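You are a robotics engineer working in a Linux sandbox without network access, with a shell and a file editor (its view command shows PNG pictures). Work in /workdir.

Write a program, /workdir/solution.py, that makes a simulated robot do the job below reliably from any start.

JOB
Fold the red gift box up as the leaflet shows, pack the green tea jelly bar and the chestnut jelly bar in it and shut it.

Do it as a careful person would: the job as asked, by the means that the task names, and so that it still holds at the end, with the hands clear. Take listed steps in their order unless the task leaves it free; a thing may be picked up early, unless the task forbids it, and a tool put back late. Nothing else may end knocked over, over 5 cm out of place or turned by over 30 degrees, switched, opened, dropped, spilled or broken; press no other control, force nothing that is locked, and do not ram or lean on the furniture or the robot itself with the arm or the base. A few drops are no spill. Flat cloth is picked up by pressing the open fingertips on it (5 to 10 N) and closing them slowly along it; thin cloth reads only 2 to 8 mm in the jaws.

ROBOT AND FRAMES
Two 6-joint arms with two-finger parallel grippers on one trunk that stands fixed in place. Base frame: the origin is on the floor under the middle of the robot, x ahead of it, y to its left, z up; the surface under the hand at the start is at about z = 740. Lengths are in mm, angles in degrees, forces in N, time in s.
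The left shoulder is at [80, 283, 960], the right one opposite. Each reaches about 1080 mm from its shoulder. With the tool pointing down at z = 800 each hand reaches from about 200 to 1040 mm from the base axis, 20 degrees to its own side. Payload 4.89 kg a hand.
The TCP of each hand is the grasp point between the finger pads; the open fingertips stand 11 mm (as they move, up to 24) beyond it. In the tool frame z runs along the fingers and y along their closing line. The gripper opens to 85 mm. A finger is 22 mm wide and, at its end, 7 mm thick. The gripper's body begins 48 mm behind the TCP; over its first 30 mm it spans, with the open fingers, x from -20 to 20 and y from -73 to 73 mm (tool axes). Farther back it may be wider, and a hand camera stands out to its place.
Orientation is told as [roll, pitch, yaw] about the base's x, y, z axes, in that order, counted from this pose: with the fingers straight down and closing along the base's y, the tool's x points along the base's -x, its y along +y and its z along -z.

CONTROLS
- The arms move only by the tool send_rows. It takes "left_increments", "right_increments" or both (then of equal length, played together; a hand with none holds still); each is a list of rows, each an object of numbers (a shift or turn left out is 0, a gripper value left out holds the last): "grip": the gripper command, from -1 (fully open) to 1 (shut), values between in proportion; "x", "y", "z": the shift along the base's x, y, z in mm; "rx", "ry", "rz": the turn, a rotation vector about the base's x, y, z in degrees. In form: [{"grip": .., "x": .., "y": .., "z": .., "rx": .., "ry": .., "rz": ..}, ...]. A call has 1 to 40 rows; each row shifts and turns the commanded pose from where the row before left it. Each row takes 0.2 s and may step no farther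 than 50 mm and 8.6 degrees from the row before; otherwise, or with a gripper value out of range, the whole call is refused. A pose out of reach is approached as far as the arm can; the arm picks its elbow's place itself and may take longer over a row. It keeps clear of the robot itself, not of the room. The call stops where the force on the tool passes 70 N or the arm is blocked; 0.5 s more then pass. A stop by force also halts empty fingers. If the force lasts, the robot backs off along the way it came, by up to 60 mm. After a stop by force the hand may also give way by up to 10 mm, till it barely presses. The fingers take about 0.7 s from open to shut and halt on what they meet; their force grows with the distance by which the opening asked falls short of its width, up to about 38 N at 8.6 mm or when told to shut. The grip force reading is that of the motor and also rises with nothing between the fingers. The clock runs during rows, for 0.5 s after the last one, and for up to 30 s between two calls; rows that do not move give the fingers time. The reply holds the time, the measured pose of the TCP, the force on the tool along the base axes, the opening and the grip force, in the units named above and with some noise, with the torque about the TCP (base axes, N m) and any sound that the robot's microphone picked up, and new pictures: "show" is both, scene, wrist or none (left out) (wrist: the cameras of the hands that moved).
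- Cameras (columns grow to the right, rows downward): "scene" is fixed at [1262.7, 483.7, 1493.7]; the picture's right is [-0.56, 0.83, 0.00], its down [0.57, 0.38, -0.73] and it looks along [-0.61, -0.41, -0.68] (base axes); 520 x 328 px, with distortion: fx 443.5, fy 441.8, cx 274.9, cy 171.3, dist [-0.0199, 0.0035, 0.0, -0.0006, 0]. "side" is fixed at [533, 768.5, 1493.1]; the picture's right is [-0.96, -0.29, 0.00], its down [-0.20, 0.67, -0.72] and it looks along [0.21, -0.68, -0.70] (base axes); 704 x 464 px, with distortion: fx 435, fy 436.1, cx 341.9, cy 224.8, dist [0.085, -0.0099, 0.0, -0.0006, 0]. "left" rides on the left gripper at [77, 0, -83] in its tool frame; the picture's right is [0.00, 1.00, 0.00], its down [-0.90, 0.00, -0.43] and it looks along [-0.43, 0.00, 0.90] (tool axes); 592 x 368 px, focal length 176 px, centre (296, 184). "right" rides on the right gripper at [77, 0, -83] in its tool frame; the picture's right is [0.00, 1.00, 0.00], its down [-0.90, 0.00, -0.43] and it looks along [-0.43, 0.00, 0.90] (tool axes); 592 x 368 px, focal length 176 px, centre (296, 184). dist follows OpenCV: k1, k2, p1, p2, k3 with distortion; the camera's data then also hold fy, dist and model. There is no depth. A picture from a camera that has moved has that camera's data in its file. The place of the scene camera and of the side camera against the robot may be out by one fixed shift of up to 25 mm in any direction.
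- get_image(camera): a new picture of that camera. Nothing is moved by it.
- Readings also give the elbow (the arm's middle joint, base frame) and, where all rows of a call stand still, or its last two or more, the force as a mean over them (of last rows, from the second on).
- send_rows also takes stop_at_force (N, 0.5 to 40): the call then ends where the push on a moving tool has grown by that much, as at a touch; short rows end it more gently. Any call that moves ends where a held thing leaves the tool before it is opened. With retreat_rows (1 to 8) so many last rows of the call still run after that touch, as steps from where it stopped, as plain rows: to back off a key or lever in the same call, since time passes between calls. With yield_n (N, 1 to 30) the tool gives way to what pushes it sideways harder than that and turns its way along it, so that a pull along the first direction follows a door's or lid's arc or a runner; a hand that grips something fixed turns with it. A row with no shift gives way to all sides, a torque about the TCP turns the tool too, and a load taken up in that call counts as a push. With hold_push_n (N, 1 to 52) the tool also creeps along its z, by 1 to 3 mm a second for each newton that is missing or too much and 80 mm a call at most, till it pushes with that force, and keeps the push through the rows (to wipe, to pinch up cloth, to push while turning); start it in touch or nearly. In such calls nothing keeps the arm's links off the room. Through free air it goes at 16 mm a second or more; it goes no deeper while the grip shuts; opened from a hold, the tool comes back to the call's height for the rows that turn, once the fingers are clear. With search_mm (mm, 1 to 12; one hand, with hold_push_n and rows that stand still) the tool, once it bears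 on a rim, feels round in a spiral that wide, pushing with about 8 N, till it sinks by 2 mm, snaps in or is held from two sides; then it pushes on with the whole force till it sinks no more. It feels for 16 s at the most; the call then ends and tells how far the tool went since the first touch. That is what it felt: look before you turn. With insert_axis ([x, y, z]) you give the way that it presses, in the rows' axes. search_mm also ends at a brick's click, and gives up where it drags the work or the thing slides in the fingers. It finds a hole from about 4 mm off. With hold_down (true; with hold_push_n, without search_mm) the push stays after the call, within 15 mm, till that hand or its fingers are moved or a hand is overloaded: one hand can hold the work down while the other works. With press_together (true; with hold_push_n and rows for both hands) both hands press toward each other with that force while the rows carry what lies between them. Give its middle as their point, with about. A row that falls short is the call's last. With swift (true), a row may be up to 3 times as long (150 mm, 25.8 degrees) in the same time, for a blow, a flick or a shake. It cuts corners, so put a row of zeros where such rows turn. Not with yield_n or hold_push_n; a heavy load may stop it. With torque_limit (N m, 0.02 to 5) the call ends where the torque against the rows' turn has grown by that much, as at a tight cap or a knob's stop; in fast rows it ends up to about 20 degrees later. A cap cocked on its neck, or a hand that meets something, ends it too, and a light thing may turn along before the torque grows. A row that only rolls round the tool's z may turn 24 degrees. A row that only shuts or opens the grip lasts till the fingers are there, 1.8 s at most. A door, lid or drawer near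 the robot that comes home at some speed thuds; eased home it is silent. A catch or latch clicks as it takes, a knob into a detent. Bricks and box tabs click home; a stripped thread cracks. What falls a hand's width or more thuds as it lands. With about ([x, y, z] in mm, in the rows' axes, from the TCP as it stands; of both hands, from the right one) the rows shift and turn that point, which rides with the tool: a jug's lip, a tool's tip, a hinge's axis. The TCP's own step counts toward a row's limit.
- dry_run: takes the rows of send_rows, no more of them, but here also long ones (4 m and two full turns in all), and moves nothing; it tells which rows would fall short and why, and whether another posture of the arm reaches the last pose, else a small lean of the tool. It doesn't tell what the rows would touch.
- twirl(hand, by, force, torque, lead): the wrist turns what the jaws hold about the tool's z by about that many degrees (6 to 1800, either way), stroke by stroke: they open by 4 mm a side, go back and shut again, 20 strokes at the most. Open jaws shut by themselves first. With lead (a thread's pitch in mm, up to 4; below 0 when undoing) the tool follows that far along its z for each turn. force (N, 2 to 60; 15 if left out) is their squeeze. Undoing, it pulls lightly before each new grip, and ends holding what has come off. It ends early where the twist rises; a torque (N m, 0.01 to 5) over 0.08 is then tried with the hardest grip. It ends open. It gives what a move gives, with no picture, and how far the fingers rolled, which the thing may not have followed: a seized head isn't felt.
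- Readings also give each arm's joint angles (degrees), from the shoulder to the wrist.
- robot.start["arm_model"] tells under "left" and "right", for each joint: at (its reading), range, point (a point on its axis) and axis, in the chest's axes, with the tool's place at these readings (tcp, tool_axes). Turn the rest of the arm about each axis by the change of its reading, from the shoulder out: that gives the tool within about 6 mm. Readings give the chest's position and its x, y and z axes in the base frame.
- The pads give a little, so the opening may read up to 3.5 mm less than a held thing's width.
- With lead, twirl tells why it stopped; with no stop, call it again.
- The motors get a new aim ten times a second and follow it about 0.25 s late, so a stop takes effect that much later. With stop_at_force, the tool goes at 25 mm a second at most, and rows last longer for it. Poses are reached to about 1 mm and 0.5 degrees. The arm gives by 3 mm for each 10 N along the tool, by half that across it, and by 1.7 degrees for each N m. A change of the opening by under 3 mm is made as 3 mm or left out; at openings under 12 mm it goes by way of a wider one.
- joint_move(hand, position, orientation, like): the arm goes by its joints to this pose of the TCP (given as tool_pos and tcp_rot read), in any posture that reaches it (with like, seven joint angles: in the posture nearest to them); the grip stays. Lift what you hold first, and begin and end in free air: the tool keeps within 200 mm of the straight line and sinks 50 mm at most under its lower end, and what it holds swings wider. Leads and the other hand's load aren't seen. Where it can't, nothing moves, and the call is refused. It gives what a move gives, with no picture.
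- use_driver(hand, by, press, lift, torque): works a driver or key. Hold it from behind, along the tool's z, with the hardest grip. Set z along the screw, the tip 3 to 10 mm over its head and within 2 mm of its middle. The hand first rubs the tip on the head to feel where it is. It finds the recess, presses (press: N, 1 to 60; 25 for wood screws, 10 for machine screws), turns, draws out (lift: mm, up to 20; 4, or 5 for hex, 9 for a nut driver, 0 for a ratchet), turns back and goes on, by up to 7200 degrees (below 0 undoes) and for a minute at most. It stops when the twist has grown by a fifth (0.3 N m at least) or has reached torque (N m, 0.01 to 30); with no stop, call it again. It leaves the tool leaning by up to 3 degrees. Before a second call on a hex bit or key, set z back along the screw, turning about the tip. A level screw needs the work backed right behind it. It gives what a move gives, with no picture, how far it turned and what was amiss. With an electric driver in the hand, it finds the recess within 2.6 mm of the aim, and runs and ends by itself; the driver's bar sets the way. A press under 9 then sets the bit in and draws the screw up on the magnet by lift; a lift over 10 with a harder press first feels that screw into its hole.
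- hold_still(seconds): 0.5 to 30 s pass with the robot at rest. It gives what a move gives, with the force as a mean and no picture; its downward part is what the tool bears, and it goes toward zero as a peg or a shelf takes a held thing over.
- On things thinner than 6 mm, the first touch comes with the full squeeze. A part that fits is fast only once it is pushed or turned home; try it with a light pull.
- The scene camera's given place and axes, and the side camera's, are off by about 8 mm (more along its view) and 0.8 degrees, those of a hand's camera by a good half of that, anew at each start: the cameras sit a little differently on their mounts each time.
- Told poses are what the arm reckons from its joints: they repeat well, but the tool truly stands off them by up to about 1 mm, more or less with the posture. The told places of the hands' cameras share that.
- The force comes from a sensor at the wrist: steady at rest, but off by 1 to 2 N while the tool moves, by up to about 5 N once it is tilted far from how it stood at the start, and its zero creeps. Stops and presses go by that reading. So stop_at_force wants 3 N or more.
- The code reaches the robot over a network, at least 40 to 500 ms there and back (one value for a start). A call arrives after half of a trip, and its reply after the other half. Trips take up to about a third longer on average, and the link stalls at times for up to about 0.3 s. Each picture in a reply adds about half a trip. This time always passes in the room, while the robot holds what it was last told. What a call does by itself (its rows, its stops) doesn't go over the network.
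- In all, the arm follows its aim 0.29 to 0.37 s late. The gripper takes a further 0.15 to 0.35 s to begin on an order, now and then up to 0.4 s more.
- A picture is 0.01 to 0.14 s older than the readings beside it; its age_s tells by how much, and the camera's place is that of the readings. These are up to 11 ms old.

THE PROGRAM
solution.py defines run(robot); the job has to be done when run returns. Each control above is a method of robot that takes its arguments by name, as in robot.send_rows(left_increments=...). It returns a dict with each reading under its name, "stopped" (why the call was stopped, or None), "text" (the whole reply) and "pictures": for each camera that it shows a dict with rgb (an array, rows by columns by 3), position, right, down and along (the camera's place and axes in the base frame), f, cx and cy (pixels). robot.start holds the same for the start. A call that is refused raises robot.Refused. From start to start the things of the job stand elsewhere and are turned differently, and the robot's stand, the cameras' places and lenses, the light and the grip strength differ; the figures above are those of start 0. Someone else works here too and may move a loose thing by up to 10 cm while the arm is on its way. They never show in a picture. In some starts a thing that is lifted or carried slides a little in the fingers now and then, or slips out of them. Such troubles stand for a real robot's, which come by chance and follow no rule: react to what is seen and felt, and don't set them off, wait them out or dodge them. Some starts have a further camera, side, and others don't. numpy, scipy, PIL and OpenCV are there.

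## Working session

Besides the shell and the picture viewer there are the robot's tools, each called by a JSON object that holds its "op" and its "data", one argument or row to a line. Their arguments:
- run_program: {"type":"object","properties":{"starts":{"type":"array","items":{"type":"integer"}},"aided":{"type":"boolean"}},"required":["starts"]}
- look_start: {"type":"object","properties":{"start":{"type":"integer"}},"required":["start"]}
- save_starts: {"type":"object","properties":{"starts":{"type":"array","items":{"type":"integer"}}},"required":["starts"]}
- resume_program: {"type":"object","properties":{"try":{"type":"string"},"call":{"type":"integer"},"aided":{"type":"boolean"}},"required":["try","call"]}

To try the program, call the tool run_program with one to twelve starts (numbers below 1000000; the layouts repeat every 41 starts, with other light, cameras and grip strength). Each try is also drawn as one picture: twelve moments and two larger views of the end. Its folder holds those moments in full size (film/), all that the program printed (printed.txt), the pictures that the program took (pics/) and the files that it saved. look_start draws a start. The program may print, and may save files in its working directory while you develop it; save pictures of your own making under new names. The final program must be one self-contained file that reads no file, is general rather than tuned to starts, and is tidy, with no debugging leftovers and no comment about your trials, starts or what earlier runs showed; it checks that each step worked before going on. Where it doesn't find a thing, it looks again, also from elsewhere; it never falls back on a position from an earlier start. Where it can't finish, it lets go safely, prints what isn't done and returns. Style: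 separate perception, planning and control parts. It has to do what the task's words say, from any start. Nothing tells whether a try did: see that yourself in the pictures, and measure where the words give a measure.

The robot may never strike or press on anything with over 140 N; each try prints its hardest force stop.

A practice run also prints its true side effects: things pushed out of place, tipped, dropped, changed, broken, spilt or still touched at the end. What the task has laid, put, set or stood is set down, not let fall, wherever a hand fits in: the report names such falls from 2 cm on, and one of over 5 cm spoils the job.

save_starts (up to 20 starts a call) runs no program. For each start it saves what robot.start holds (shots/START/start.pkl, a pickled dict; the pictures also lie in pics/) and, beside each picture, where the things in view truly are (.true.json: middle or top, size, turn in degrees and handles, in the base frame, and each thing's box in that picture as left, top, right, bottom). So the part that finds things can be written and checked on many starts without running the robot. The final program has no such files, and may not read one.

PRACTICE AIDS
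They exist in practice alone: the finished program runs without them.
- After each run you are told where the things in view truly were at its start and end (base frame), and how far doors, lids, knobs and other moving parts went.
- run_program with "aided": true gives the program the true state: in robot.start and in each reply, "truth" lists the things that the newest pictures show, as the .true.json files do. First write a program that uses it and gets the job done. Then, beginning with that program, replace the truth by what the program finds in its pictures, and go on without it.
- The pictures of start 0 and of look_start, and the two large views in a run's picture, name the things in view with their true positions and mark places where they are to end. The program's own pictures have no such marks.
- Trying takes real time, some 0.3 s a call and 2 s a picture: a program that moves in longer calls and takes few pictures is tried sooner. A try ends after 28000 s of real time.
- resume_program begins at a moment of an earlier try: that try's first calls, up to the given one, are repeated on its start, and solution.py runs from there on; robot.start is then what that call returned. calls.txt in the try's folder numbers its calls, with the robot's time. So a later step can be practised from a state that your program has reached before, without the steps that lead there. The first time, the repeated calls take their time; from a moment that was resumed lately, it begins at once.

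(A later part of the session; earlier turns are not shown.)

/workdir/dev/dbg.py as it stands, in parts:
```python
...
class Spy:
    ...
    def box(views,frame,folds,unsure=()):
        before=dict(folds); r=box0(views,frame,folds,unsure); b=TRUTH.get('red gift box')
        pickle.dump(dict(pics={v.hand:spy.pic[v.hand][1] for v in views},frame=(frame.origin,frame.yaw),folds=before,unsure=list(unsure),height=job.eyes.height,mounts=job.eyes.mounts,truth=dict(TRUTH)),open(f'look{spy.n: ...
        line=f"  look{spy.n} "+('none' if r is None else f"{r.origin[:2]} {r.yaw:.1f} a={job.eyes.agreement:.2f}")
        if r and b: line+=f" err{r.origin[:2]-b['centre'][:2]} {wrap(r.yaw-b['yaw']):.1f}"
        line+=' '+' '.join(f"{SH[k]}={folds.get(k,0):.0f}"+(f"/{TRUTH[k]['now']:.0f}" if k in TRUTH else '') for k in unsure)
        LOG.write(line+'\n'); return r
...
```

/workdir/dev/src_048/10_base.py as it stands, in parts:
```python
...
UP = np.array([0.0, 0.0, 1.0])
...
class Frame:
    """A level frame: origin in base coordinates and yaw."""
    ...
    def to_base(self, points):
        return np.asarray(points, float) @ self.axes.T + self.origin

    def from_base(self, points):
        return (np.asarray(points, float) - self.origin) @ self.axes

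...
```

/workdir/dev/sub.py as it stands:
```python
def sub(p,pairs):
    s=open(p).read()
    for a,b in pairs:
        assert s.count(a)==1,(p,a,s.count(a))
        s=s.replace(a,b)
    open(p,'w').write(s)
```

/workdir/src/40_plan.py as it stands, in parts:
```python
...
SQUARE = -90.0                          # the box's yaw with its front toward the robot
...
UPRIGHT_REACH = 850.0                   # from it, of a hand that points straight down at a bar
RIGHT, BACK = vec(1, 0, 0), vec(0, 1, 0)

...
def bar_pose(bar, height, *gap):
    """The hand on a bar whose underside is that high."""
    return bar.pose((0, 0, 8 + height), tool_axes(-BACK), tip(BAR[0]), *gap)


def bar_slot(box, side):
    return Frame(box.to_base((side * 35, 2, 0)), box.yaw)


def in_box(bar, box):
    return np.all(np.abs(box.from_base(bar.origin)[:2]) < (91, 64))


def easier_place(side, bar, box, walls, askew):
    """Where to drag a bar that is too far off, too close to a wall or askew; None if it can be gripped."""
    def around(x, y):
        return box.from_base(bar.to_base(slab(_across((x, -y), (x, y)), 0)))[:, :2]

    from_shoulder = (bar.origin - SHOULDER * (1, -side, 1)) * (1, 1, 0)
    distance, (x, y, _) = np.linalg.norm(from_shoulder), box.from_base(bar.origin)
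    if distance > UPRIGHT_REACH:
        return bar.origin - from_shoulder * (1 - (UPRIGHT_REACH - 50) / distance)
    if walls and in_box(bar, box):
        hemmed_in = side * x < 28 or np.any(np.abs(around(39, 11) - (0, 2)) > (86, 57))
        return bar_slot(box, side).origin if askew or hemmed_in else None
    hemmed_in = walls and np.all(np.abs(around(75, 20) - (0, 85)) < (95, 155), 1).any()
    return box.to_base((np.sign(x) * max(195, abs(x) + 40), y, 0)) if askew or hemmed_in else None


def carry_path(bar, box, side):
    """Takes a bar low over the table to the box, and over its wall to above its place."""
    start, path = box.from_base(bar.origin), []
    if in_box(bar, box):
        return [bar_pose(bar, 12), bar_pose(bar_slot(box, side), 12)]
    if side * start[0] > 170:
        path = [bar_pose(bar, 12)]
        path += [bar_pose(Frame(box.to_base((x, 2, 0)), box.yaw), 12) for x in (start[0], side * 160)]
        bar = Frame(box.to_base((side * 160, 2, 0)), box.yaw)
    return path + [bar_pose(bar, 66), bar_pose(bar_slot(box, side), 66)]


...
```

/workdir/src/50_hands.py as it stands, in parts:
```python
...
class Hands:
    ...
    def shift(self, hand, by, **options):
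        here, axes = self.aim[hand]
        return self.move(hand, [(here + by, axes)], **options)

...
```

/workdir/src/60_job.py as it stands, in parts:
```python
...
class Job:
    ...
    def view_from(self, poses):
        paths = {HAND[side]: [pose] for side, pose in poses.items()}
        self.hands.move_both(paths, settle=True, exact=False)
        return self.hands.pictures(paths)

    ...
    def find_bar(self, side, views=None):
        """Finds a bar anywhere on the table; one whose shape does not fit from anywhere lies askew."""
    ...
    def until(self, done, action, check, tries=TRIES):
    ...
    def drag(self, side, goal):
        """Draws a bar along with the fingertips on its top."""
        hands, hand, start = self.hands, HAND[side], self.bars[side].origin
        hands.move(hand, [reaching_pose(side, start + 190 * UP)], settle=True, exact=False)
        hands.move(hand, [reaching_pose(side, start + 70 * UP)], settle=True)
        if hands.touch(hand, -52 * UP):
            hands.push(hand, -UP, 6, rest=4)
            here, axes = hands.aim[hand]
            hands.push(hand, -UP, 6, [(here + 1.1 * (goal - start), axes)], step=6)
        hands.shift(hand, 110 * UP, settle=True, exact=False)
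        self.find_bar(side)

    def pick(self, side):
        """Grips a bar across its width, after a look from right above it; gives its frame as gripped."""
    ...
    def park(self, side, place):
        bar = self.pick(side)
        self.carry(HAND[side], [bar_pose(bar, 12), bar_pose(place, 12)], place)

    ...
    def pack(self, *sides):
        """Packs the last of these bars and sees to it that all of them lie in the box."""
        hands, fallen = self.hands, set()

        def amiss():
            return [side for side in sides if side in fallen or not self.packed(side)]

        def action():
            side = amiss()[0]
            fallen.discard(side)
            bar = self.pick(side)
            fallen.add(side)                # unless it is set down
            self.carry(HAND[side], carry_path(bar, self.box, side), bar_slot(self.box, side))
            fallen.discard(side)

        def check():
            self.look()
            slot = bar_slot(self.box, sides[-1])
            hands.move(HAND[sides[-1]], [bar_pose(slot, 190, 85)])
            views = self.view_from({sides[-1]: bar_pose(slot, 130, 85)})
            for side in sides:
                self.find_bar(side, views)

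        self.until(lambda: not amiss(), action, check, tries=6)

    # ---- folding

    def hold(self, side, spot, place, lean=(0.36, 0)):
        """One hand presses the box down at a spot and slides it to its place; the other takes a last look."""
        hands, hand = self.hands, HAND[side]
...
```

```bash
cd /workdir; grep -v get_image runs/049_start1/log.txt | cut -c1-190 | awk '/dropped 91/{f=1} f' | head -175
```

```text
#### dropped 91 call 337 box [570.0, -5.0, 741.0] -92.0 bar [74.   2.6 28. ] yaw -145.0 tilt 90
338 t=616.5 l[14] [588.1, 117.3, 975.4] F[1.2, 0.4, -1.4] g0.0/23.9 r[14] [589.2, -126.5, 975.5] F[-0.6, -1.7, 0.6] g0.0/24.5 
  look340 [568.6  -3.9] -92.3 a=0.88 err[-1.4  1.1] -0.3 
341 t=620.6 l[14] [573.9, 221.0, 1129.2] F[-0.4, 0.1, -1.1] g85.1/0.0 r[14] [573.5, -220.0, 1128.8] F[0.4, 0.8, 0.4] g85.1/0.1 
  bar343 yellow none
344 t=622.8 l[6] [474.2, 329.8, 1128.7] F[-0.6, -0.4, -0.8] g85.1/0.1 r[6] [474.1, -329.6, 1129.2] F[0.3, -0.1, 0.5] g85.1/0.0 
  bar346 yellow none
347 t=625.1 l[7] [684.2, 300.0, 1129.5] F[-0.5, -0.1, 0.1] g85.1/0.1 r[7] [684.2, -300.2, 1129.1] F[0.1, 0.0, 0.3] g85.1/0.1 
  bar349 yellow none
350 t=627.4 l[6] [573.8, 220.1, 1129.5] F[-0.1, 0.3, 0.0] g85.1/0.1 r[6] [573.3, -220.4, 1129.4] F[-0.1, -0.3, 0.4] g85.1/0.0 
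  bar352 yellow [572. -84.] -90.0 a=0.28 err[ 2. -5.] 55.0
353 t=630.9 (l F[0.1, 0.9, -0.3]) r[12] [567.1, -86.9, 952.9] F[0.2, -0.3, -0.1] g0.0/25.4 
354 t=632.6 (l F[-0.3, 0.0, -0.7]) r[5] [565.9, -87.7, 832.3] F[0.0, -0.1, 0.6] g0.0/25.0 
355 t=635.0 (l F[0.1, 0.1, -0.4]) r[26] [566.3, -87.6, 818.0] F[-0.2, -0.5, 1.5] g0.0/25.5 stopped in row 9 (right hand): F
356 t=636.5 (l F[-0.2, 0.1, -0.4]) r[4] [566.3, -87.6, 818.0] F[-1.1, -0.7, 5.6] g0.0/25.1 
357 t=638.9 (l F[0.1, 0.4, -0.7]) r[9] [563.3, -38.2, 815.9] F[-0.4, -0.6, 0.4] g0.0/25.2 
358 t=640.6 (l F[-0.2, -0.2, -0.2]) r[5] [563.0, -38.0, 926.5] F[-0.4, -0.6, 0.1] g0.0/24.6 
359 t=643.7 l[12] [574.0, 220.1, 1129.5] F[-0.8, -0.3, -0.6] g85.1/0.0 r[12] [573.7, -220.4, 1128.9] F[0.3, -0.2, 0.5] g85.1/0.1 
  bar361 yellow none
362 t=646.1 l[6] [474.1, 329.9, 1129.5] F[-0.4, 0.2, 0.2] g85.1/0.0 r[6] [474.9, -329.8, 1129.0] F[0.5, 0.5, 0.5] g85.1/0.1 
  bar364 yellow none
365 t=648.7 l[7] [684.2, 299.9, 1129.5] F[-0.7, -0.1, -0.7] g85.1/0.0 r[7] [683.9, -299.7, 1129.4] F[0.4, -0.3, 0.5] g85.1/0.0 
  bar367 yellow none
368 t=650.9 l[6] [574.3, 219.8, 1129.3] F[0.2, 0.1, -0.9] g85.1/0.0 r[6] [573.7, -220.7, 1129.9] F[-0.2, -0.2, 0.8] g85.1/0.1 
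  bar370 yellow [568. -32.] -90.0 a=0.47 err[-4.  6.] 2.0
371 t=653.3 (l F[-0.3, 0.2, -0.6]) r[6] [567.9, -31.0, 937.7] F[0.6, 0.0, 0.6] g85.1/0.0 
372 t=655.4 l[7] [574.2, 220.0, 1129.3] F[0.1, 0.3, -0.6] g85.1/0.0 r[7] [568.0, -31.6, 938.2] F[0.1, 0.0, 0.8] g85.1/0.1 
373 t=658.8 l[14] [588.5, 116.6, 975.6] F[0.7, 0.5, -1.4] g0.0/25.6 r[14] [588.6, -125.9, 975.0] F[-0.4, -1.1, 0.4] g0.0/25.2 
  look375 [568.6  -3.8] -92.3 a=0.90 err[-1.4  1.2] -0.3 
376 t=662.5 (l F[1.1, 1.4, -0.8]) r[12] [569.1, -38.7, 958.5] F[0.3, -0.1, 0.3] g85.1/0.0 
377 t=663.9 (l F[1.0, 0.8, -0.9]) r[4] [569.3, -38.6, 898.4] F[0.2, 0.5, 0.5] g85.1/0.0 
  bar378 green [575.9  31.5] -91.9 a=0.88 err[-1.1  0.5] 0.1
  bar378 yellow [571.8 -37.1] -91.8 a=1.04 err[-0.2  0.9] 0.2
379 t=667.6 l[14] [574.1, 219.9, 1129.6] F[0.1, 0.3, -1.2] g85.1/0.1 r[14] [573.9, -220.2, 1129.2] F[0.3, -0.1, 0.7] g85.1/0.1 
#### packed call 381 box [570.0, -5.0, 741.0] -92.0 bar [32.9  3.2 13. ] yaw -92.0 tilt 180
382 t=671.4 l[14] [588.6, 117.8, 975.1] F[1.4, 1.3, -1.4] g0.0/22.6 r[14] [588.5, -126.5, 975.7] F[-0.3, -1.3, 0.3] g0.0/22.5 
  look384 [568.6  -3.7] -92.3 a=0.92 err[-1.4  1.3] -0.3 
385 t=674.9 (l F[1.3, 1.3, -0.9]) r[12] [571.3, -36.3, 938.3] F[0.0, 0.1, 0.5] g85.1/0.1 
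386 t=676.6 (l F[1.4, 0.9, -0.7]) r[5] [571.7, -36.4, 838.6] F[0.3, 0.4, 0.4] g60.4/0.1 
  bar387 yellow [571.9 -37.4] -92.5 a=0.88 err[-0.1  0.6] -0.5
388 t=678.0 (l F[0.6, 0.6, -0.9]) r[3] [571.6, -37.7, 793.9] F[0.5, 0.3, 0.9] g60.4/0.0 
  bar389 yellow [568.5 -37.6] -92.8 a=0.77 err[-3.5  0.4] -0.8
390 t=679.3 (l F[0.7, 0.4, -1.3]) r[2] [568.2, -37.4, 794.2] F[0.5, 0.5, 0.8] g60.4/0.1 
391 t=681.1 (l F[1.0, 0.4, -0.9]) r[6] [568.2, -37.8, 768.4] F[0.6, -0.6, 1.3] g60.4/0.0 
392 t=683.6 (l F[1.2, 0.5, -1.4]) r[6] [568.2, -37.8, 768.5] F[0.1, 0.2, 0.6] g52.1/18.4 
393 t=685.0 (l F[0.9, 0.4, -0.9]) r[6] [567.4, -64.2, 834.1] F[-0.3, -0.4, -0.1] g47.9/0.0 stopped in row 5 (right hand): the held thing left the tool; the commanded pose is now the measured
394 t=686.1 (l F[0.9, 0.6, -1.1]) r[2] [567.5, -79.3, 834.5] F[0.1, 0.1, 0.3] g47.9/0.1 
395 t=688.0 (l F[1.0, 0.7, -0.8]) r[4] [568.2, -80.1, 834.3] F[0.0, 0.6, 0.4] g62.0/0.1 
396 t=690.9 l[10] [588.3, 117.7, 975.2] F[1.0, 0.7, -0.5] g11.9/0.0 r[10] [567.3, -80.0, 929.5] F[0.6, 0.1, 0.5] g62.0/0.1 
397 t=694.3 l[14] [573.3, 220.2, 1128.6] F[-0.2, 0.5, -0.4] g85.1/0.1 r[14] [574.3, -219.4, 1129.1] F[0.0, 0.1, 0.5] g85.1/0.0 
#### dropped 76 call 399 box [570.0, -4.0, 741.0] -92.0 bar [33.9  4.2 13. ] yaw -92.0 tilt 180
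400 t=698.1 l[14] [589.6, 116.5, 975.1] F[1.0, 0.9, -0.5] g0.0/24.1 r[14] [588.5, -127.0, 975.4] F[-1.0, -1.4, 0.4] g0.0/23.7 
  look402 [568.9  -3.8] -92.3 a=0.91 err[-1.1  0.2] -0.3 
403 t=702.2 l[14] [573.6, 219.9, 1130.2] F[-0.1, -0.5, -0.2] g84.8/0.0 r[14] [574.0, -220.6, 1129.3] F[-0.2, 0.1, 0.4] g85.1/0.0 
  bar405 yellow none
406 t=704.5 l[6] [473.7, 329.5, 1128.9] F[-0.4, 0.9, -0.4] g84.8/0.0 r[6] [474.4, -330.0, 1128.6] F[0.3, 0.0, 0.4] g85.1/0.0 
  bar408 yellow none
409 t=707.0 l[7] [684.4, 300.3, 1130.0] F[0.2, -0.1, -0.4] g84.8/0.1 r[7] [683.8, -300.1, 1129.9] F[0.2, 0.6, 1.0] g85.1/0.1 
  bar411 yellow none
412 t=709.3 l[6] [574.4, 220.6, 1128.3] F[-0.2, 0.2, 0.0] g84.8/0.2 r[6] [574.1, -220.8, 1129.7] F[0.4, 0.7, 1.0] g85.1/0.0 
  bar414 yellow [572. -32.] -90.0 a=0.42 err[-1.  6.] 2.0
415 t=712.7 (l F[-0.5, -0.2, -0.5]) r[12] [566.1, -35.3, 952.3] F[0.3, 0.0, 0.4] g0.0/24.0 
416 t=714.4 (l F[0.3, 0.1, -0.1]) r[5] [566.3, -36.2, 832.9] F[-0.1, -0.7, 0.6] g0.0/23.7 
417 t=719.7 (l F[0.1, 0.1, 0.1]) r[26] [566.2, -35.3, 789.8] F[-0.3, -0.6, 1.4] g0.0/23.2 stopped in row 24 (right hand): F
418 t=721.2 (l F[0.1, 0.2, -0.1]) r[4] [566.2, -35.3, 789.6] F[-1.4, -1.0, 7.6] g0.0/23.6 
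419 t=722.3 (l F[0.2, 0.1, 0.1]) r[2] [563.8, -42.0, 789.6] F[1.1, 2.9, 7.3] g0.0/23.7 
420 t=723.9 (l F[-0.2, 0.3, -0.1]) r[5] [563.1, -43.3, 896.9] F[-0.3, -0.2, 0.6] g0.0/24.0 
421 t=727.0 l[12] [574.0, 219.7, 1129.6] F[-0.1, 1.1, 0.2] g84.8/0.0 r[12] [573.9, -220.2, 1128.9] F[0.4, 0.4, 1.1] g85.1/0.1 
  bar423 yellow none
424 t=729.2 l[6] [473.4, 329.5, 1129.4] F[-0.1, 0.3, -0.2] g84.8/0.0 r[6] [474.2, -330.0, 1129.6] F[0.1, 0.2, 1.2] g85.1/0.1 
  bar426 yellow [574.6 -31.7] -85.9 a=0.55 err[1.6 8.3] 6.1
427 t=732.9 (l F[-0.3, -0.1, -0.5]) r[9] [575.7, -33.1, 938.0] F[-0.1, 0.0, 0.9] g85.1/0.0 
428 t=735.8 l[7] [473.7, 329.5, 1129.5] F[-0.1, 0.0, -0.4] g84.8/0.1 r[7] [575.0, -31.8, 936.8] F[0.4, 0.3, 1.0] g85.1/0.2 
429 t=739.2 l[14] [589.2, 118.1, 974.2] F[1.2, 0.8, -1.3] g0.0/22.5 r[14] [589.8, -126.6, 976.1] F[-0.7, -1.8, 0.5] g0.0/18.6 
  look431 [568.1  -5.2] -92.3 a=0.92 err[-0.9  0.8] -0.3 
432 t=742.9 (l F[0.8, 1.0, -0.8]) r[12] [567.3, -40.1, 957.7] F[0.4, -0.1, 0.9] g85.1/0.2 
433 t=744.4 (l F[0.5, 1.0, -0.7]) r[4] [567.7, -40.0, 897.9] F[0.1, 0.1, 1.1] g85.1/0.1 
  bar434 green [575.5  30.7] -92.0 a=0.86 err[-1.5  0.7] 0.0
  bar434 yellow [572.3 -38.9] -91.3 a=1.18 err[-0.7  1.1] 0.7
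435 t=748.1 l[14] [573.5, 219.8, 1129.7] F[-0.5, 0.2, -0.8] g85.1/0.1 r[14] [574.3, -219.8, 1129.5] F[0.3, 0.3, 0.8] g85.1/0.1 
#### packed call 437 box [569.0, -6.0, 741.0] -92.0 bar [33.8  5.2 13. ] yaw -92.0 tilt 180
438 t=751.8 l[14] [588.1, 116.3, 975.0] F[0.8, 0.7, -1.3] g0.0/25.1 r[14] [588.5, -127.8, 975.2] F[-0.1, -1.0, 0.6] g0.0/24.7 
  look440 [568.1  -5.2] -92.3 a=0.92 err[-0.9  0.8] -0.3 
441 t=755.3 (l F[0.9, 1.0, -1.4]) r[12] [572.9, -38.8, 938.0] F[0.0, -0.1, 0.8] g85.1/0.0 
442 t=757.0 (l F[1.3, 0.5, -0.9]) r[5] [572.8, -38.9, 837.7] F[0.4, 0.5, 0.4] g60.4/0.1 
  bar443 yellow [573.1 -38.9] -91.7 a=0.82 err[0.1 1.1] 0.3
444 t=758.4 (l F[1.2, 0.6, -1.0]) r[3] [573.2, -38.5, 794.0] F[0.3, -0.2, 0.4] g60.4/0.0 
  bar445 yellow [572.8 -39.5] -92.1 a=0.78 err[-0.2  0.5] -0.1
446 t=759.7 (l F[1.0, 0.9, -1.3]) r[2] [573.0, -39.6, 793.8] F[-0.1, 0.1, 0.7] g60.4/0.2 
447 t=761.5 (l F[1.0, 0.8, -1.1]) r[6] [572.7, -39.6, 768.3] F[0.1, 0.2, 1.1] g60.4/0.0 
448 t=764.0 (l F[1.2, 0.6, -1.0]) r[6] [572.9, -39.9, 768.6] F[0.0, 0.5, 0.8] g52.1/17.8 
449 t=766.1 (l F[1.0, 0.7, -1.4]) r[7] [565.3, -109.6, 834.0] F[0.1, 0.1, -0.9] g52.1/17.8 
450 t=768.0 (l F[1.0, 0.4, -1.3]) r[4] [565.4, -109.5, 834.0] F[0.0, -0.1, 0.3] g62.4/0.0 
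451 t=771.0 l[10] [587.7, 116.6, 974.3] F[1.2, 0.9, -0.8] g11.9/0.1 r[10] [565.3, -109.6, 929.2] F[0.3, -0.1, 1.3] g62.4/0.0 
452 t=774.5 l[14] [574.5, 219.4, 1129.4] F[0.1, 0.1, -0.1] g85.1/0.1 r[14] [574.7, -219.9, 1129.7] F[0.3, -0.3, 0.9] g85.1/0.1 
#### dropped 104 call 454 box [569.0, -6.0, 741.0] -92.0 bar [115.   2.  26.] yaw 89.0 tilt 90
455 t=778.2 l[14] [587.4, 116.3, 974.2] F[1.5, 1.3, -1.1] g0.0/23.0 r[14] [587.8, -128.0, 974.9] F[-0.6, -1.2, 0.7] g0.0/18.0 
  look457 [568.2  -5.1] -92.3 a=0.79 err[-0.8  0.9] -0.3 
458 t=782.7 l[14] [574.4, 220.0, 1129.4] F[-0.6, 0.5, -0.1] g84.8/0.0 r[14] [574.3, -219.7, 1129.5] F[-0.1, 0.4, 0.3] g85.1/0.1 
  bar460 yellow none
461 t=784.9 l[6] [474.0, 329.3, 1128.7] F[-0.3, 0.1, -0.8] g84.8/0.1 r[6] [474.1, -330.4, 1129.9] F[0.1, 0.2, 1.5] g85.1/0.0 
  bar463 yellow none
464 t=787.4 l[7] [683.8, 300.1, 1130.0] F[0.0, 0.7, -0.3] g84.8/0.1 r[7] [684.2, -299.5, 1129.0] F[0.1, -0.6, 1.2] g85.1/0.0 
  bar466 yellow none
467 t=789.7 l[6] [574.6, 220.5, 1129.1] F[0.3, 0.1, -0.5] g84.8/0.1 r[6] [573.8, -220.1, 1129.3] F[0.3, 0.1, 0.8] g85.1/0.0 
  bar469 yellow [ 568. -124.] -82.5 a=0.25 err[ 1. -3.] 8.5
470 t=793.1 (l F[0.5, 0.1, -0.4]) r[12] [561.7, -126.9, 953.1] F[-0.4, -0.1, 0.7] g0.0/24.9 
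471 t=794.8 (l F[0.2, 0.1, -0.3]) r[5] [562.1, -127.8, 832.1] F[0.1, 0.1, 0.4] g0.0/25.3 
472 t=797.6 (l F[0.2, 0.1, -0.4]) r[26] [562.6, -127.8, 816.7] F[0.4, 0.1, 0.9] g0.0/24.6 stopped in row 10 (right hand): F
473 t=799.0 (l F[0.3, 0.1, -0.7]) r[4] [562.6, -127.7, 816.6] F[-0.9, -0.4, 7.5] g0.0/25.2 
474 t=802.5 (l F[0.3, 0.4, -0.5]) r[14] [560.0, -211.7, 802.8] F[-0.4, 0.2, 0.7] g0.0/25.0 
475 t=804.2 (l F[0.1, 0.5, -0.4]) r[5] [559.9, -211.9, 913.0] F[-0.6, 0.4, 0.4] g0.0/25.1 
476 t=807.3 l[12] [573.4, 219.9, 1128.8] F[-0.5, 1.2, -0.3] g84.8/0.2 r[12] [573.4, -220.2, 1128.5] F[0.0, 0.1, 0.7] g85.1/0.0 
  bar478 yellow [ 565.  -158.2] -90.8 a=0.90 err[-2.   0.8] 0.2
479 t=809.3 (l F[0.2, 1.0, -0.3]) r[5] [565.0, -158.3, 938.7] F[0.0, 0.0, 1.6] g85.1/0.0 
480 t=811.4 l[7] [573.4, 219.7, 1128.8] F[0.9, 0.2, -0.4] g84.8/0.1 r[7] [565.2, -158.2, 938.7] F[0.2, -0.1, 1.3] g85.1/0.0 
481 t=814.9 l[14] [588.4, 116.9, 975.9] F[0.9, 0.9, -0.8] g0.0/23.2 r[14] [588.7, -127.7, 974.7] F[-0.2, -1.5, 0.4] g0.0/23.2 
  look483 [568.2  -5.4] -92.3 a=0.89 err[-0.8  0.6] -0.3 
484 t=818.5 (l F[1.0, 1.2, -1.0]) r[12] [567.7, -40.2, 957.5] F[-0.1, -0.2, 1.2] g85.1/0.0 
485 t=820.0 (l F[1.1, 0.7, -1.0]) r[4] [567.5, -40.4, 897.6] F[0.2, 0.2, 0.9] g85.1/0.1 
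  bar486 green [575.5  31.4] -91.2 a=1.21 err[-1.5  1.4] 0.8
  bar486 yellow [ 564.9 -157.2] -91.0 a=0.64 err[-2.1  1.8] -0.0
487 t=823.3 (l F[0.3, 0.4, -1.4]) r[12] [559.2, -160.1, 952.3] F[0.5, 0.2, 0.4] g0.0/23.1 
488 t=825.0 (l F[1.0, 1.1, -0.8]) r[5] [559.4, -160.8, 832.2] F[0.2, -0.6, 0.7] g0.0/22.4 
489 t=830.5 (l F[1.1, 1.2, -0.9]) r[26] [560.0, -161.0, 788.0] F[0.1, 0.0, 1.1] g0.0/22.4 stopped in row 25 (right hand): F
490 t=832.0 (l F[1.0, 0.9, -1.0]) r[4] [560.0, -161.0, 787.9] F[-0.9, -0.2, 5.6] g0.0/23.0 
491 t=834.2 (l F[1.0, 1.1, -0.8]) r[8] [558.2, -207.4, 787.9] F[-0.3, 2.8, 5.5] g0.0/22.7 
492 t=835.9 (l F[1.1, 1.1, -0.6]) r[5] [557.6, -208.0, 895.6] F[-0.3, -0.8, 0.5] g0.0/22.6 
493 t=839.4 l[14] [573.7, 219.8, 1129.2] F[0.0, 0.6, -0.3] g85.1/0.1 r[14] [573.6, -219.7, 1130.0] F[0.3, -0.4, 0.9] g85.1/0.0 
  bar495 yellow [ 561.6 -200.7] -78.5 a=1.00 err[-1.4  0.3] 0.5
496 t=841.5 (l F[0.0, 0.2, -0.2]) r[5] [562.1, -200.9, 938.5] F[-0.1, 0.0, 1.2] g85.1/0.1 
497 t=843.1 (l F[0.2, 0.1, -0.5]) r[5] [562.2, -201.0, 838.6] F[0.4, -0.5, 1.1] g72.3/0.1 
  bar498 yellow [ 562.4 -200.4] -78.6 a=0.84 err[-0.6  0.6] 0.4
499 t=844.6 (l F[0.3, 0.4, -0.3]) r[3] [562.1, -200.9, 793.7] F[0.0, 0.1, 0.5] g72.3/0.0 
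  bar500 yellow [ 561.  -200.8] -78.4 a=0.84 err[-2.   0.2] 0.6
501 t=845.8 (l F[0.2, 0.3, -0.4]) r[2] [561.1, -200.5, 794.1] F[-0.2, -0.2, 0.4] g72.3/0.0 
502 t=847.7 (l F[0.3, 0.2, -0.2]) r[6] [560.8, -200.3, 767.9] F[-0.1, 0.2, 1.1] g72.3/0.1 
503 t=850.4 (l F[0.4, 0.3, -0.3]) r[6] [560.8, -200.3, 768.1] F[-0.3, 0.0, 1.2] g52.1/18.1 
504 t=853.6 (l F[0.3, 0.4, -0.1]) r[13] [568.7, -40.1, 834.1] F[0.2, 0.0, -0.5] g52.1/17.9 
505 t=856.7 (l F[0.4, 0.3, -0.2]) r[12] [569.1, -40.2, 777.5] F[0.3, 0.2, -0.2] g52.1/17.7 
506 t=858.6 (l F[0.6, 0.4, -0.3]) r[8] [569.4, -40.0, 769.8] F[0.2, 0.1, 1.3] g52.1/17.8 stopped in row 6 (right hand): F
507 t=860.5 (l F[0.4, 0.4, -0.5]) r[4] [568.9, -39.9, 769.8] F[0.9, -0.5, 0.9] g58.4/0.0 
508 t=862.2 (l F[0.2, 0.7, -0.5]) r[5] [568.3, -40.1, 879.5] F[0.1, 0.0, 0.6] g58.4/0.2 
509 t=865.6 l[14] [588.2, 115.5, 975.7] F[1.4, 1.1, -1.6] g0.0/25.1 r[14] [588.2, -127.7, 975.1] F[-0.9, -0.9, 0.9] g0.0/23.9 
  look511 [568.2  -5.5] -92.3 a=0.91 err[-0.8  0.5] -0.3 
512 t=869.1 (l F[0.8, 0.7, -1.6]) r[12] [568.3, -40.1, 958.4] F[0.0, 0.7, 0.9] g84.8/0.0 
513 t=870.6 (l F[0.7, 0.5, -0.8]) r[4] [568.7, -40.0, 898.3] F[0.6, 0.7, 1.2] g84.8/0.1 
  bar514 green [575.6  30.5] -92.5 a=0.84 err[-1.4  0.5] -0.5
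  bar514 yellow [569.7 -40. ] -91.6 a=0.90 err[-1.3  1. ] 0.4
515 t=874.4 l[14] [573.6, 219.7, 1129.0] F[0.0, 0.2, -0.6] g85.1/0.1 r[14] [574.4, -220.3, 1128.7] F[-0.1, 0.3, 0.7] g84.8/0.1 
#### packed call 517 box [569.0, -6.0, 741.0] -92.0 bar [34.9  3.2 13. ] yaw 88.0 tilt 0
```

```bash
cd /workdir; cat > /tmp/e.py <<'E'
import sys; sys.path.insert(0,'dev')
from sub import sub
sub('src/40_plan.py',[
('''    start, path = box.from_base(bar.origin), []
    if in_box(bar, box):
        return [bar_pose(bar, 12), bar_pose(bar_slot(box, side), 12)]
    if side * start[0] > 170:
        path = [bar_pose(bar, 12)]
        path += [bar_pose(Frame(box.to_base((x, 2, 0)), box.yaw), 12) for x in (start[0], side * 160)]
        bar = Frame(box.to_base((side * 160, 2, 0)), box.yaw)
    return path + [bar_pose(bar, 66), bar_pose(bar_slot(box, side), 66)]
''','''    def abreast(x, height):
        return bar_pose(Frame(box.to_base((x, 2, 0)), box.yaw), height)

    start, slot = box.from_base(bar.origin)[0], side * SLOT
    if in_box(bar, box):
        return [bar_pose(bar, 12), abreast(slot, 12)]
    beside = np.sign(start) * BESIDE
    return [bar_pose(bar, 12), abreast(np.sign(start) * max(abs(start), BESIDE), 12), abreast(beside, 12),
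            abreast(beside, 66), abreast(slot, 66)]
'''),
('side * 35, 2, 0','side * SLOT, 2, 0'),
('max(195, abs(x) + 40)','max(BESIDE, abs(x) + 40)'),
('''RIGHT, BACK =''','''SLOT, BESIDE = 35.0, 195.0              # from the box's middle: a bar in its place, and with room round it outside
RIGHT, BACK ='''),
])
sub('src/60_job.py',[
('''        hands.shift(hand, 110 * UP, settle=True, exact=False)
        self.find_bar(side)
''','''        hands.shift(hand, 110 * UP, settle=True, exact=False)
        self.find_bar(side, self.view_from({side: bar_pose(Frame(goal, SQUARE), 150, 85)}))
'''),
('''            fallen.discard(side)
            bar = self.pick(side)
''','''            bar = self.pick(side)
'''),
('''        self.until(lambda: not amiss(), action, check, tries=6)
''','''        try:
            self.until(lambda: not amiss(), action, check, tries=6)
        except Failed:
            if not all(map(self.packed, sides)):
                raise
'''),
])
E
python3 /tmp/e.py; dev/mk.sh
```

```text
(no output)
```

{"op": "run_program", "data": {
  "starts": [27,13,24,23,12,32,20,9,19,4],
  "aided": true
}}

```text
start 27: the program ran to its end; ended at 873 s after 465 calls; force stops 0; side effects: gift chestnut was dropped, not set down; chestnut jelly bar was let fall 6 cm into its place; picture: runs/050_start27/film.png
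truly, at the start (base frame, mm): red gift box middle [787.0, -135.0, 741.0], turned 92.0 degrees; green tea jelly bar middle [666.0, 162.0, 751.0], turned -159.0 degrees; red gift box inside top [786.0, -135.0, 742.0], turned 92.0 degrees; chestnut jelly bar middle [983.0, -408.0, 751.0], turned 154.0 degrees; red gift box left back ear middle [702.0, -255.0, 741.0], turned to 0.0 degrees (shut 90.0, open 0.0); red gift box left lid wing middle [610.0, -250.0, 741.0], turned to 0.0 degrees (shut 90.0, open 0.0); red gift box left side middle [792.0, -252.0, 741.0], turned to -0.0 degrees (shut 90.0, open 0.0); red gift box back wall middle [696.0, -139.0, 741.0], turned to -0.0 degrees (shut 90.0, open 0.0); red gift box left front ear middle [883.0, -248.0, 741.0], turned to -0.0 degrees (shut 90.0, open 0.0); red gift box lid middle [609.0, -142.0, 741.0], turned to 0.0 degrees (shut 90.0, open 0.0); red gift box right lid wing middle [602.0, -36.0, 741.0], turned to 0.0 degrees (shut 90.0, open 0.0); red gift box lid flap middle [526.0, -146.0, 741.0], turned to -0.0 degrees (shut 90.0, open 0.0); red gift box right back ear middle [692.0, -22.0, 741.0], turned to 0.0 degrees (shut 90.0, open 0.0); red gift box front wall middle [878.0, -131.0, 741.0], turned to -0.0 degrees (shut 90.0, open 0.0); red gift box wall top middle [906.0, -130.0, 741.0], turned to -0.0 degrees (shut 90.0, open 0.0); red gift box inner wall middle [934.0, -129.0, 741.0], turned to -0.0 degrees (shut 90.0, open 0.0)
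truly, at the end (base frame, mm): red gift box middle [548.0, 169.0, 741.0], turned -90.0 degrees; green tea jelly bar middle [553.0, 204.0, 753.0], turned -90.0 degrees; red gift box inside top [549.0, 169.0, 742.0], turned -90.0 degrees; chestnut jelly bar middle [558.0, 129.0, 753.0], turned 97.0 degrees; red gift box lid flap middle [767.0, 169.0, 846.0], turned to 57.3 degrees (shut 90.0, open 0.0); red gift box left lid wing middle [705.0, 258.0, 814.0], turned to 86.6 degrees (shut 90.0, open 0.0); red gift box lid middle [712.0, 169.0, 796.0], turned to -1.5 degrees (shut 90.0, open 0.0); red gift box right lid wing middle [705.0, 81.0, 814.0], turned to 86.7 degrees (shut 90.0, open 0.0); red gift box left back ear middle [611.0, 233.0, 767.0], turned to 88.4 degrees (shut 90.0, open 0.0); red gift box back wall middle [635.0, 169.0, 754.0], turned to 29.7 degrees (shut 90.0, open 0.0); red gift box right back ear middle [612.0, 106.0, 767.0], turned to 87.4 degrees (shut 90.0, open 0.0); red gift box left side middle [548.0, 261.0, 767.0], turned to 89.1 degrees (shut 90.0, open 0.0); red gift box wall top middle [486.0, 169.0, 793.0], turned to 86.6 degrees (shut 90.0, open 0.0)
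truly, parts that move: red gift box left back ear turns from 90 (shut) to 0 (open) degrees: 0 at the start, -31.7 to 88.6 on the way, 88.4 at the end; red gift box left lid wing turns from 90 (shut) to 0 (open) degrees: 0 at the start, 0 to 86.8 on the way, 86.6 at the end; red gift box left side turns from 90 (shut) to 0 (open) degrees: -0 at the start, -0 to 89.2 on the way, 89.1 at the end; red gift box back wall turns from 90 (shut) to 0 (open) degrees: -0 at the start, -0.1 to 30.4 on the way, 29.7 at the end; red gift box left front ear turns from 90 (shut) to 0 (open) degrees: -0 at the start, -31.5 to 140.9 on the way, 89.6 at the end; red gift box lid turns from 90 (shut) to 0 (open) degrees: 0 at the start, -1.5 to 0.2 on the way, -1.5 at the end; red gift box right lid wing turns from 90 (shut) to 0 (open) degrees: 0 at the start, 0 to 89.9 on the way, 86.7 at the end; red gift box lid flap turns from 90 (shut) to 0 (open) degrees: -0 at the start, -0 to 57.4 on the way, 57.3 at the end
Backing off: the arm cannot get there: row 28 (row 28: the arm would meet the other arm; short by 9.0 mm and 0.0 degrees)
Backing off: the fingers came down on something at the chestnut jelly bar
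Backing off: the fingers came down on something at the chestnut jelly bar
Backing off: the fingers cannot get at the chestnut jelly bar
Backing off: the fingers came down on something at the chestnut jelly bar
Backing off: the fingers cannot get at the chestnut jelly bar
FAILED 12 pack the chestnut jelly bar it did not work in several tries call 465

start 13: the program ran to its end; ended at 594 s after 308 calls; force stops 0; side effects: none; picture: runs/050_start13/film.png
truly, at the start (base frame, mm): red gift box middle [805.0, -89.0, 741.0], turned -6.0 degrees; green tea jelly bar middle [847.0, 365.0, 751.0], turned -87.0 degrees; red gift box inside top [805.0, -88.0, 742.0], turned -6.0 degrees; chestnut jelly bar middle [743.0, -345.0, 751.0], turned 71.0 degrees; red gift box left front ear middle [680.0, -169.0, 741.0], turned to -0.0 degrees (shut 90.0, open 0.0); red gift box inner wall middle [790.0, -236.0, 741.0], turned to -0.0 degrees (shut 90.0, open 0.0); red gift box wall top middle [793.0, -208.0, 741.0], turned to -0.0 degrees (shut 90.0, open 0.0); red gift box front wall middle [796.0, -180.0, 741.0], turned to -0.0 degrees (shut 90.0, open 0.0); red gift box left side middle [688.0, -78.0, 741.0], turned to -0.0 degrees (shut 90.0, open 0.0); red gift box left lid wing middle [716.0, 101.0, 741.0], turned to 0.0 degrees (shut 90.0, open 0.0); red gift box left back ear middle [697.0, 12.0, 741.0], turned to 0.0 degrees (shut 90.0, open 0.0); red gift box lid flap middle [830.0, 170.0, 741.0], turned to -0.0 degrees (shut 90.0, open 0.0); red gift box right front ear middle [912.0, -192.0, 741.0], turned to -0.0 degrees (shut 90.0, open 0.0); red gift box lid middle [822.0, 88.0, 741.0], turned to 0.0 degrees (shut 90.0, open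 0.0); red gift box back wall middle [814.0, 1.0, 741.0], turned to -0.0 degrees (shut 90.0, open 0.0); red gift box right side middle [921.0, -101.0, 741.0], turned to -0.0 degrees (shut 90.0, open 0.0)
truly, at the end (base frame, mm): red gift box middle [563.0, -1.0, 741.0], turned -96.0 degrees; green tea jelly bar middle [569.0, 36.0, 753.0], turned -95.0 degrees; red gift box inside top [565.0, -1.0, 742.0], turned -96.0 degrees; chestnut jelly bar middle [556.0, -36.0, 753.0], turned 84.0 degrees; red gift box right back ear middle [619.0, -70.0, 767.0], turned to 89.9 degrees (shut 90.0, open 0.0); red gift box left back ear middle [632.0, 56.0, 767.0], turned to 89.9 degrees (shut 90.0, open 0.0); red gift box left lid wing middle [574.0, 87.0, 773.0], turned to 87.9 degrees (shut 90.0, open 0.0); red gift box left side middle [573.0, 90.0, 767.0], turned to 89.2 degrees (shut 90.0, open 0.0); red gift box right lid wing middle [556.0, -88.0, 773.0], turned to 87.9 degrees (shut 90.0, open 0.0); red gift box right side middle [554.0, -91.0, 767.0], turned to 89.2 degrees (shut 90.0, open 0.0); red gift box lid middle [569.0, -1.0, 793.0], turned to 91.8 degrees (shut 90.0, open 0.0); red gift box back wall middle [629.0, -7.0, 767.0], turned to 88.0 degrees (shut 90.0, open 0.0)
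truly, parts that move: red gift box left front ear turns from 90 (shut) to 0 (open) degrees: -0 at the start, -32.5 to 140.7 on the way, 89.6 at the end; red gift box inner wall turns from 90 (shut) to 0 (open) degrees: -0 at the start, -0 to 124.6 on the way, 93.3 at the end; red gift box wall top turns from 90 (shut) to 0 (open) degrees: -0 at the start, -0 to 87.6 on the way, 85.9 at the end; red gift box front wall turns from 90 (shut) to 0 (open) degrees: -0 at the start, -0 to 90.5 on the way, 89.5 at the end; red gift box left side turns from 90 (shut) to 0 (open) degrees: -0 at the start, -0 to 90.1 on the way, 89.2 at the end; red gift box left lid wing turns from 90 (shut) to 0 (open) degrees: 0 at the start, 0 to 87.9 on the way, 87.9 at the end; red gift box left back ear turns from 90 (shut) to 0 (open) degrees: 0 at the start, -34.7 to 90 on the way, 89.9 at the end; red gift box lid flap turns from 90 (shut) to 0 (open) degrees: -0 at the start, -0 to 108.7 on the way, 88.1 at the end
Backing off: the arm met something: stopped in row 17 (right hand): the held thing left the tool; the commanded pose is now the measured one

start 24: the program ran to its end; ended at 694 s after 319 calls; force stops 0; side effects: none; picture: runs/050_start24/film.png
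truly, at the start (base frame, mm): red gift box middle [822.0, 107.0, 741.0], turned 146.0 degrees; green tea jelly bar middle [810.0, 412.0, 751.0], turned -32.0 degrees; red gift box inside top [821.0, 106.0, 742.0], turned 146.0 degrees; chestnut jelly bar middle [808.0, -269.0, 751.0], turned 24.0 degrees; red gift box lid flap middle [676.0, -109.0, 741.0], turned to -0.0 degrees (shut 90.0, open 0.0); red gift box left lid wing middle [809.0, -103.0, 741.0], turned to 0.0 degrees (shut 90.0, open 0.0); red gift box lid middle [722.0, -40.0, 741.0], turned to 0.0 degrees (shut 90.0, open 0.0); red gift box right side middle [725.0, 173.0, 741.0], turned to -0.0 degrees (shut 90.0, open 0.0); red gift box right front ear middle [777.0, 248.0, 741.0], turned to -0.0 degrees (shut 90.0, open 0.0); red gift box right lid wing middle [632.0, 17.0, 741.0], turned to 0.0 degrees (shut 90.0, open 0.0); red gift box right back ear middle [675.0, 98.0, 741.0], turned to 0.0 degrees (shut 90.0, open 0.0); red gift box left back ear middle [868.0, -33.0, 741.0], turned to 0.0 degrees (shut 90.0, open 0.0); red gift box back wall middle [771.0, 32.0, 741.0], turned to -0.0 degrees (shut 90.0, open 0.0)
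truly, at the end (base frame, mm): red gift box middle [561.0, -1.0, 741.0], turned -93.0 degrees; green tea jelly bar middle [565.0, 35.0, 753.0], turned 88.0 degrees; red gift box inside top [562.0, -1.0, 742.0], turned -93.0 degrees; chestnut jelly bar middle [559.0, -35.0, 753.0], turned -93.0 degrees; red gift box left back ear middle [626.0, 59.0, 767.0], turned to 89.6 degrees (shut 90.0, open 0.0); red gift box left lid wing middle [567.0, 87.0, 772.0], turned to 88.0 degrees (shut 90.0, open 0.0); red gift box right lid wing middle [559.0, -89.0, 772.0], turned to 88.0 degrees (shut 90.0, open 0.0); red gift box left side middle [565.0, 90.0, 767.0], turned to 89.3 degrees (shut 90.0, open 0.0); red gift box right side middle [556.0, -92.0, 767.0], turned to 89.3 degrees (shut 90.0, open 0.0); red gift box back wall middle [626.0, -4.0, 767.0], turned to 87.8 degrees (shut 90.0, open 0.0)
truly, parts that move: red gift box lid flap turns from 90 (shut) to 0 (open) degrees: -0 at the start, -0 to 107.2 on the way, 86.7 at the end; red gift box left lid wing turns from 90 (shut) to 0 (open) degrees: 0 at the start, 0 to 88 on the way, 88 at the end; red gift box lid turns from 90 (shut) to 0 (open) degrees: 0 at the start, -1 to 93.2 on the way, 93.2 at the end; red gift box right side turns from 90 (shut) to 0 (open) degrees: -0 at the start, -0 to 91.4 on the way, 89.3 at the end; red gift box right front ear turns from 90 (shut) to 0 (open) degrees: -0 at the start, -32.2 to 141 on the way, 89.6 at the end; red gift box right lid wing turns from 90 (shut) to 0 (open) degrees: 0 at the start, 0 to 90.5 on the way, 88 at the end; red gift box right back ear turns from 90 (shut) to 0 (open) degrees: 0 at the start, -33.7 to 96.3 on the way, 89.6 at the end; red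 gift box left back ear turns from 90 (shut) to 0 (open) degrees: 0 at the start, -28.6 to 90 on the way, 89.6 at the end

start 23: the program ran to its end; ended at 794 s after 504 calls; force stops 0; side effects: none; picture: runs/050_start23/film.png
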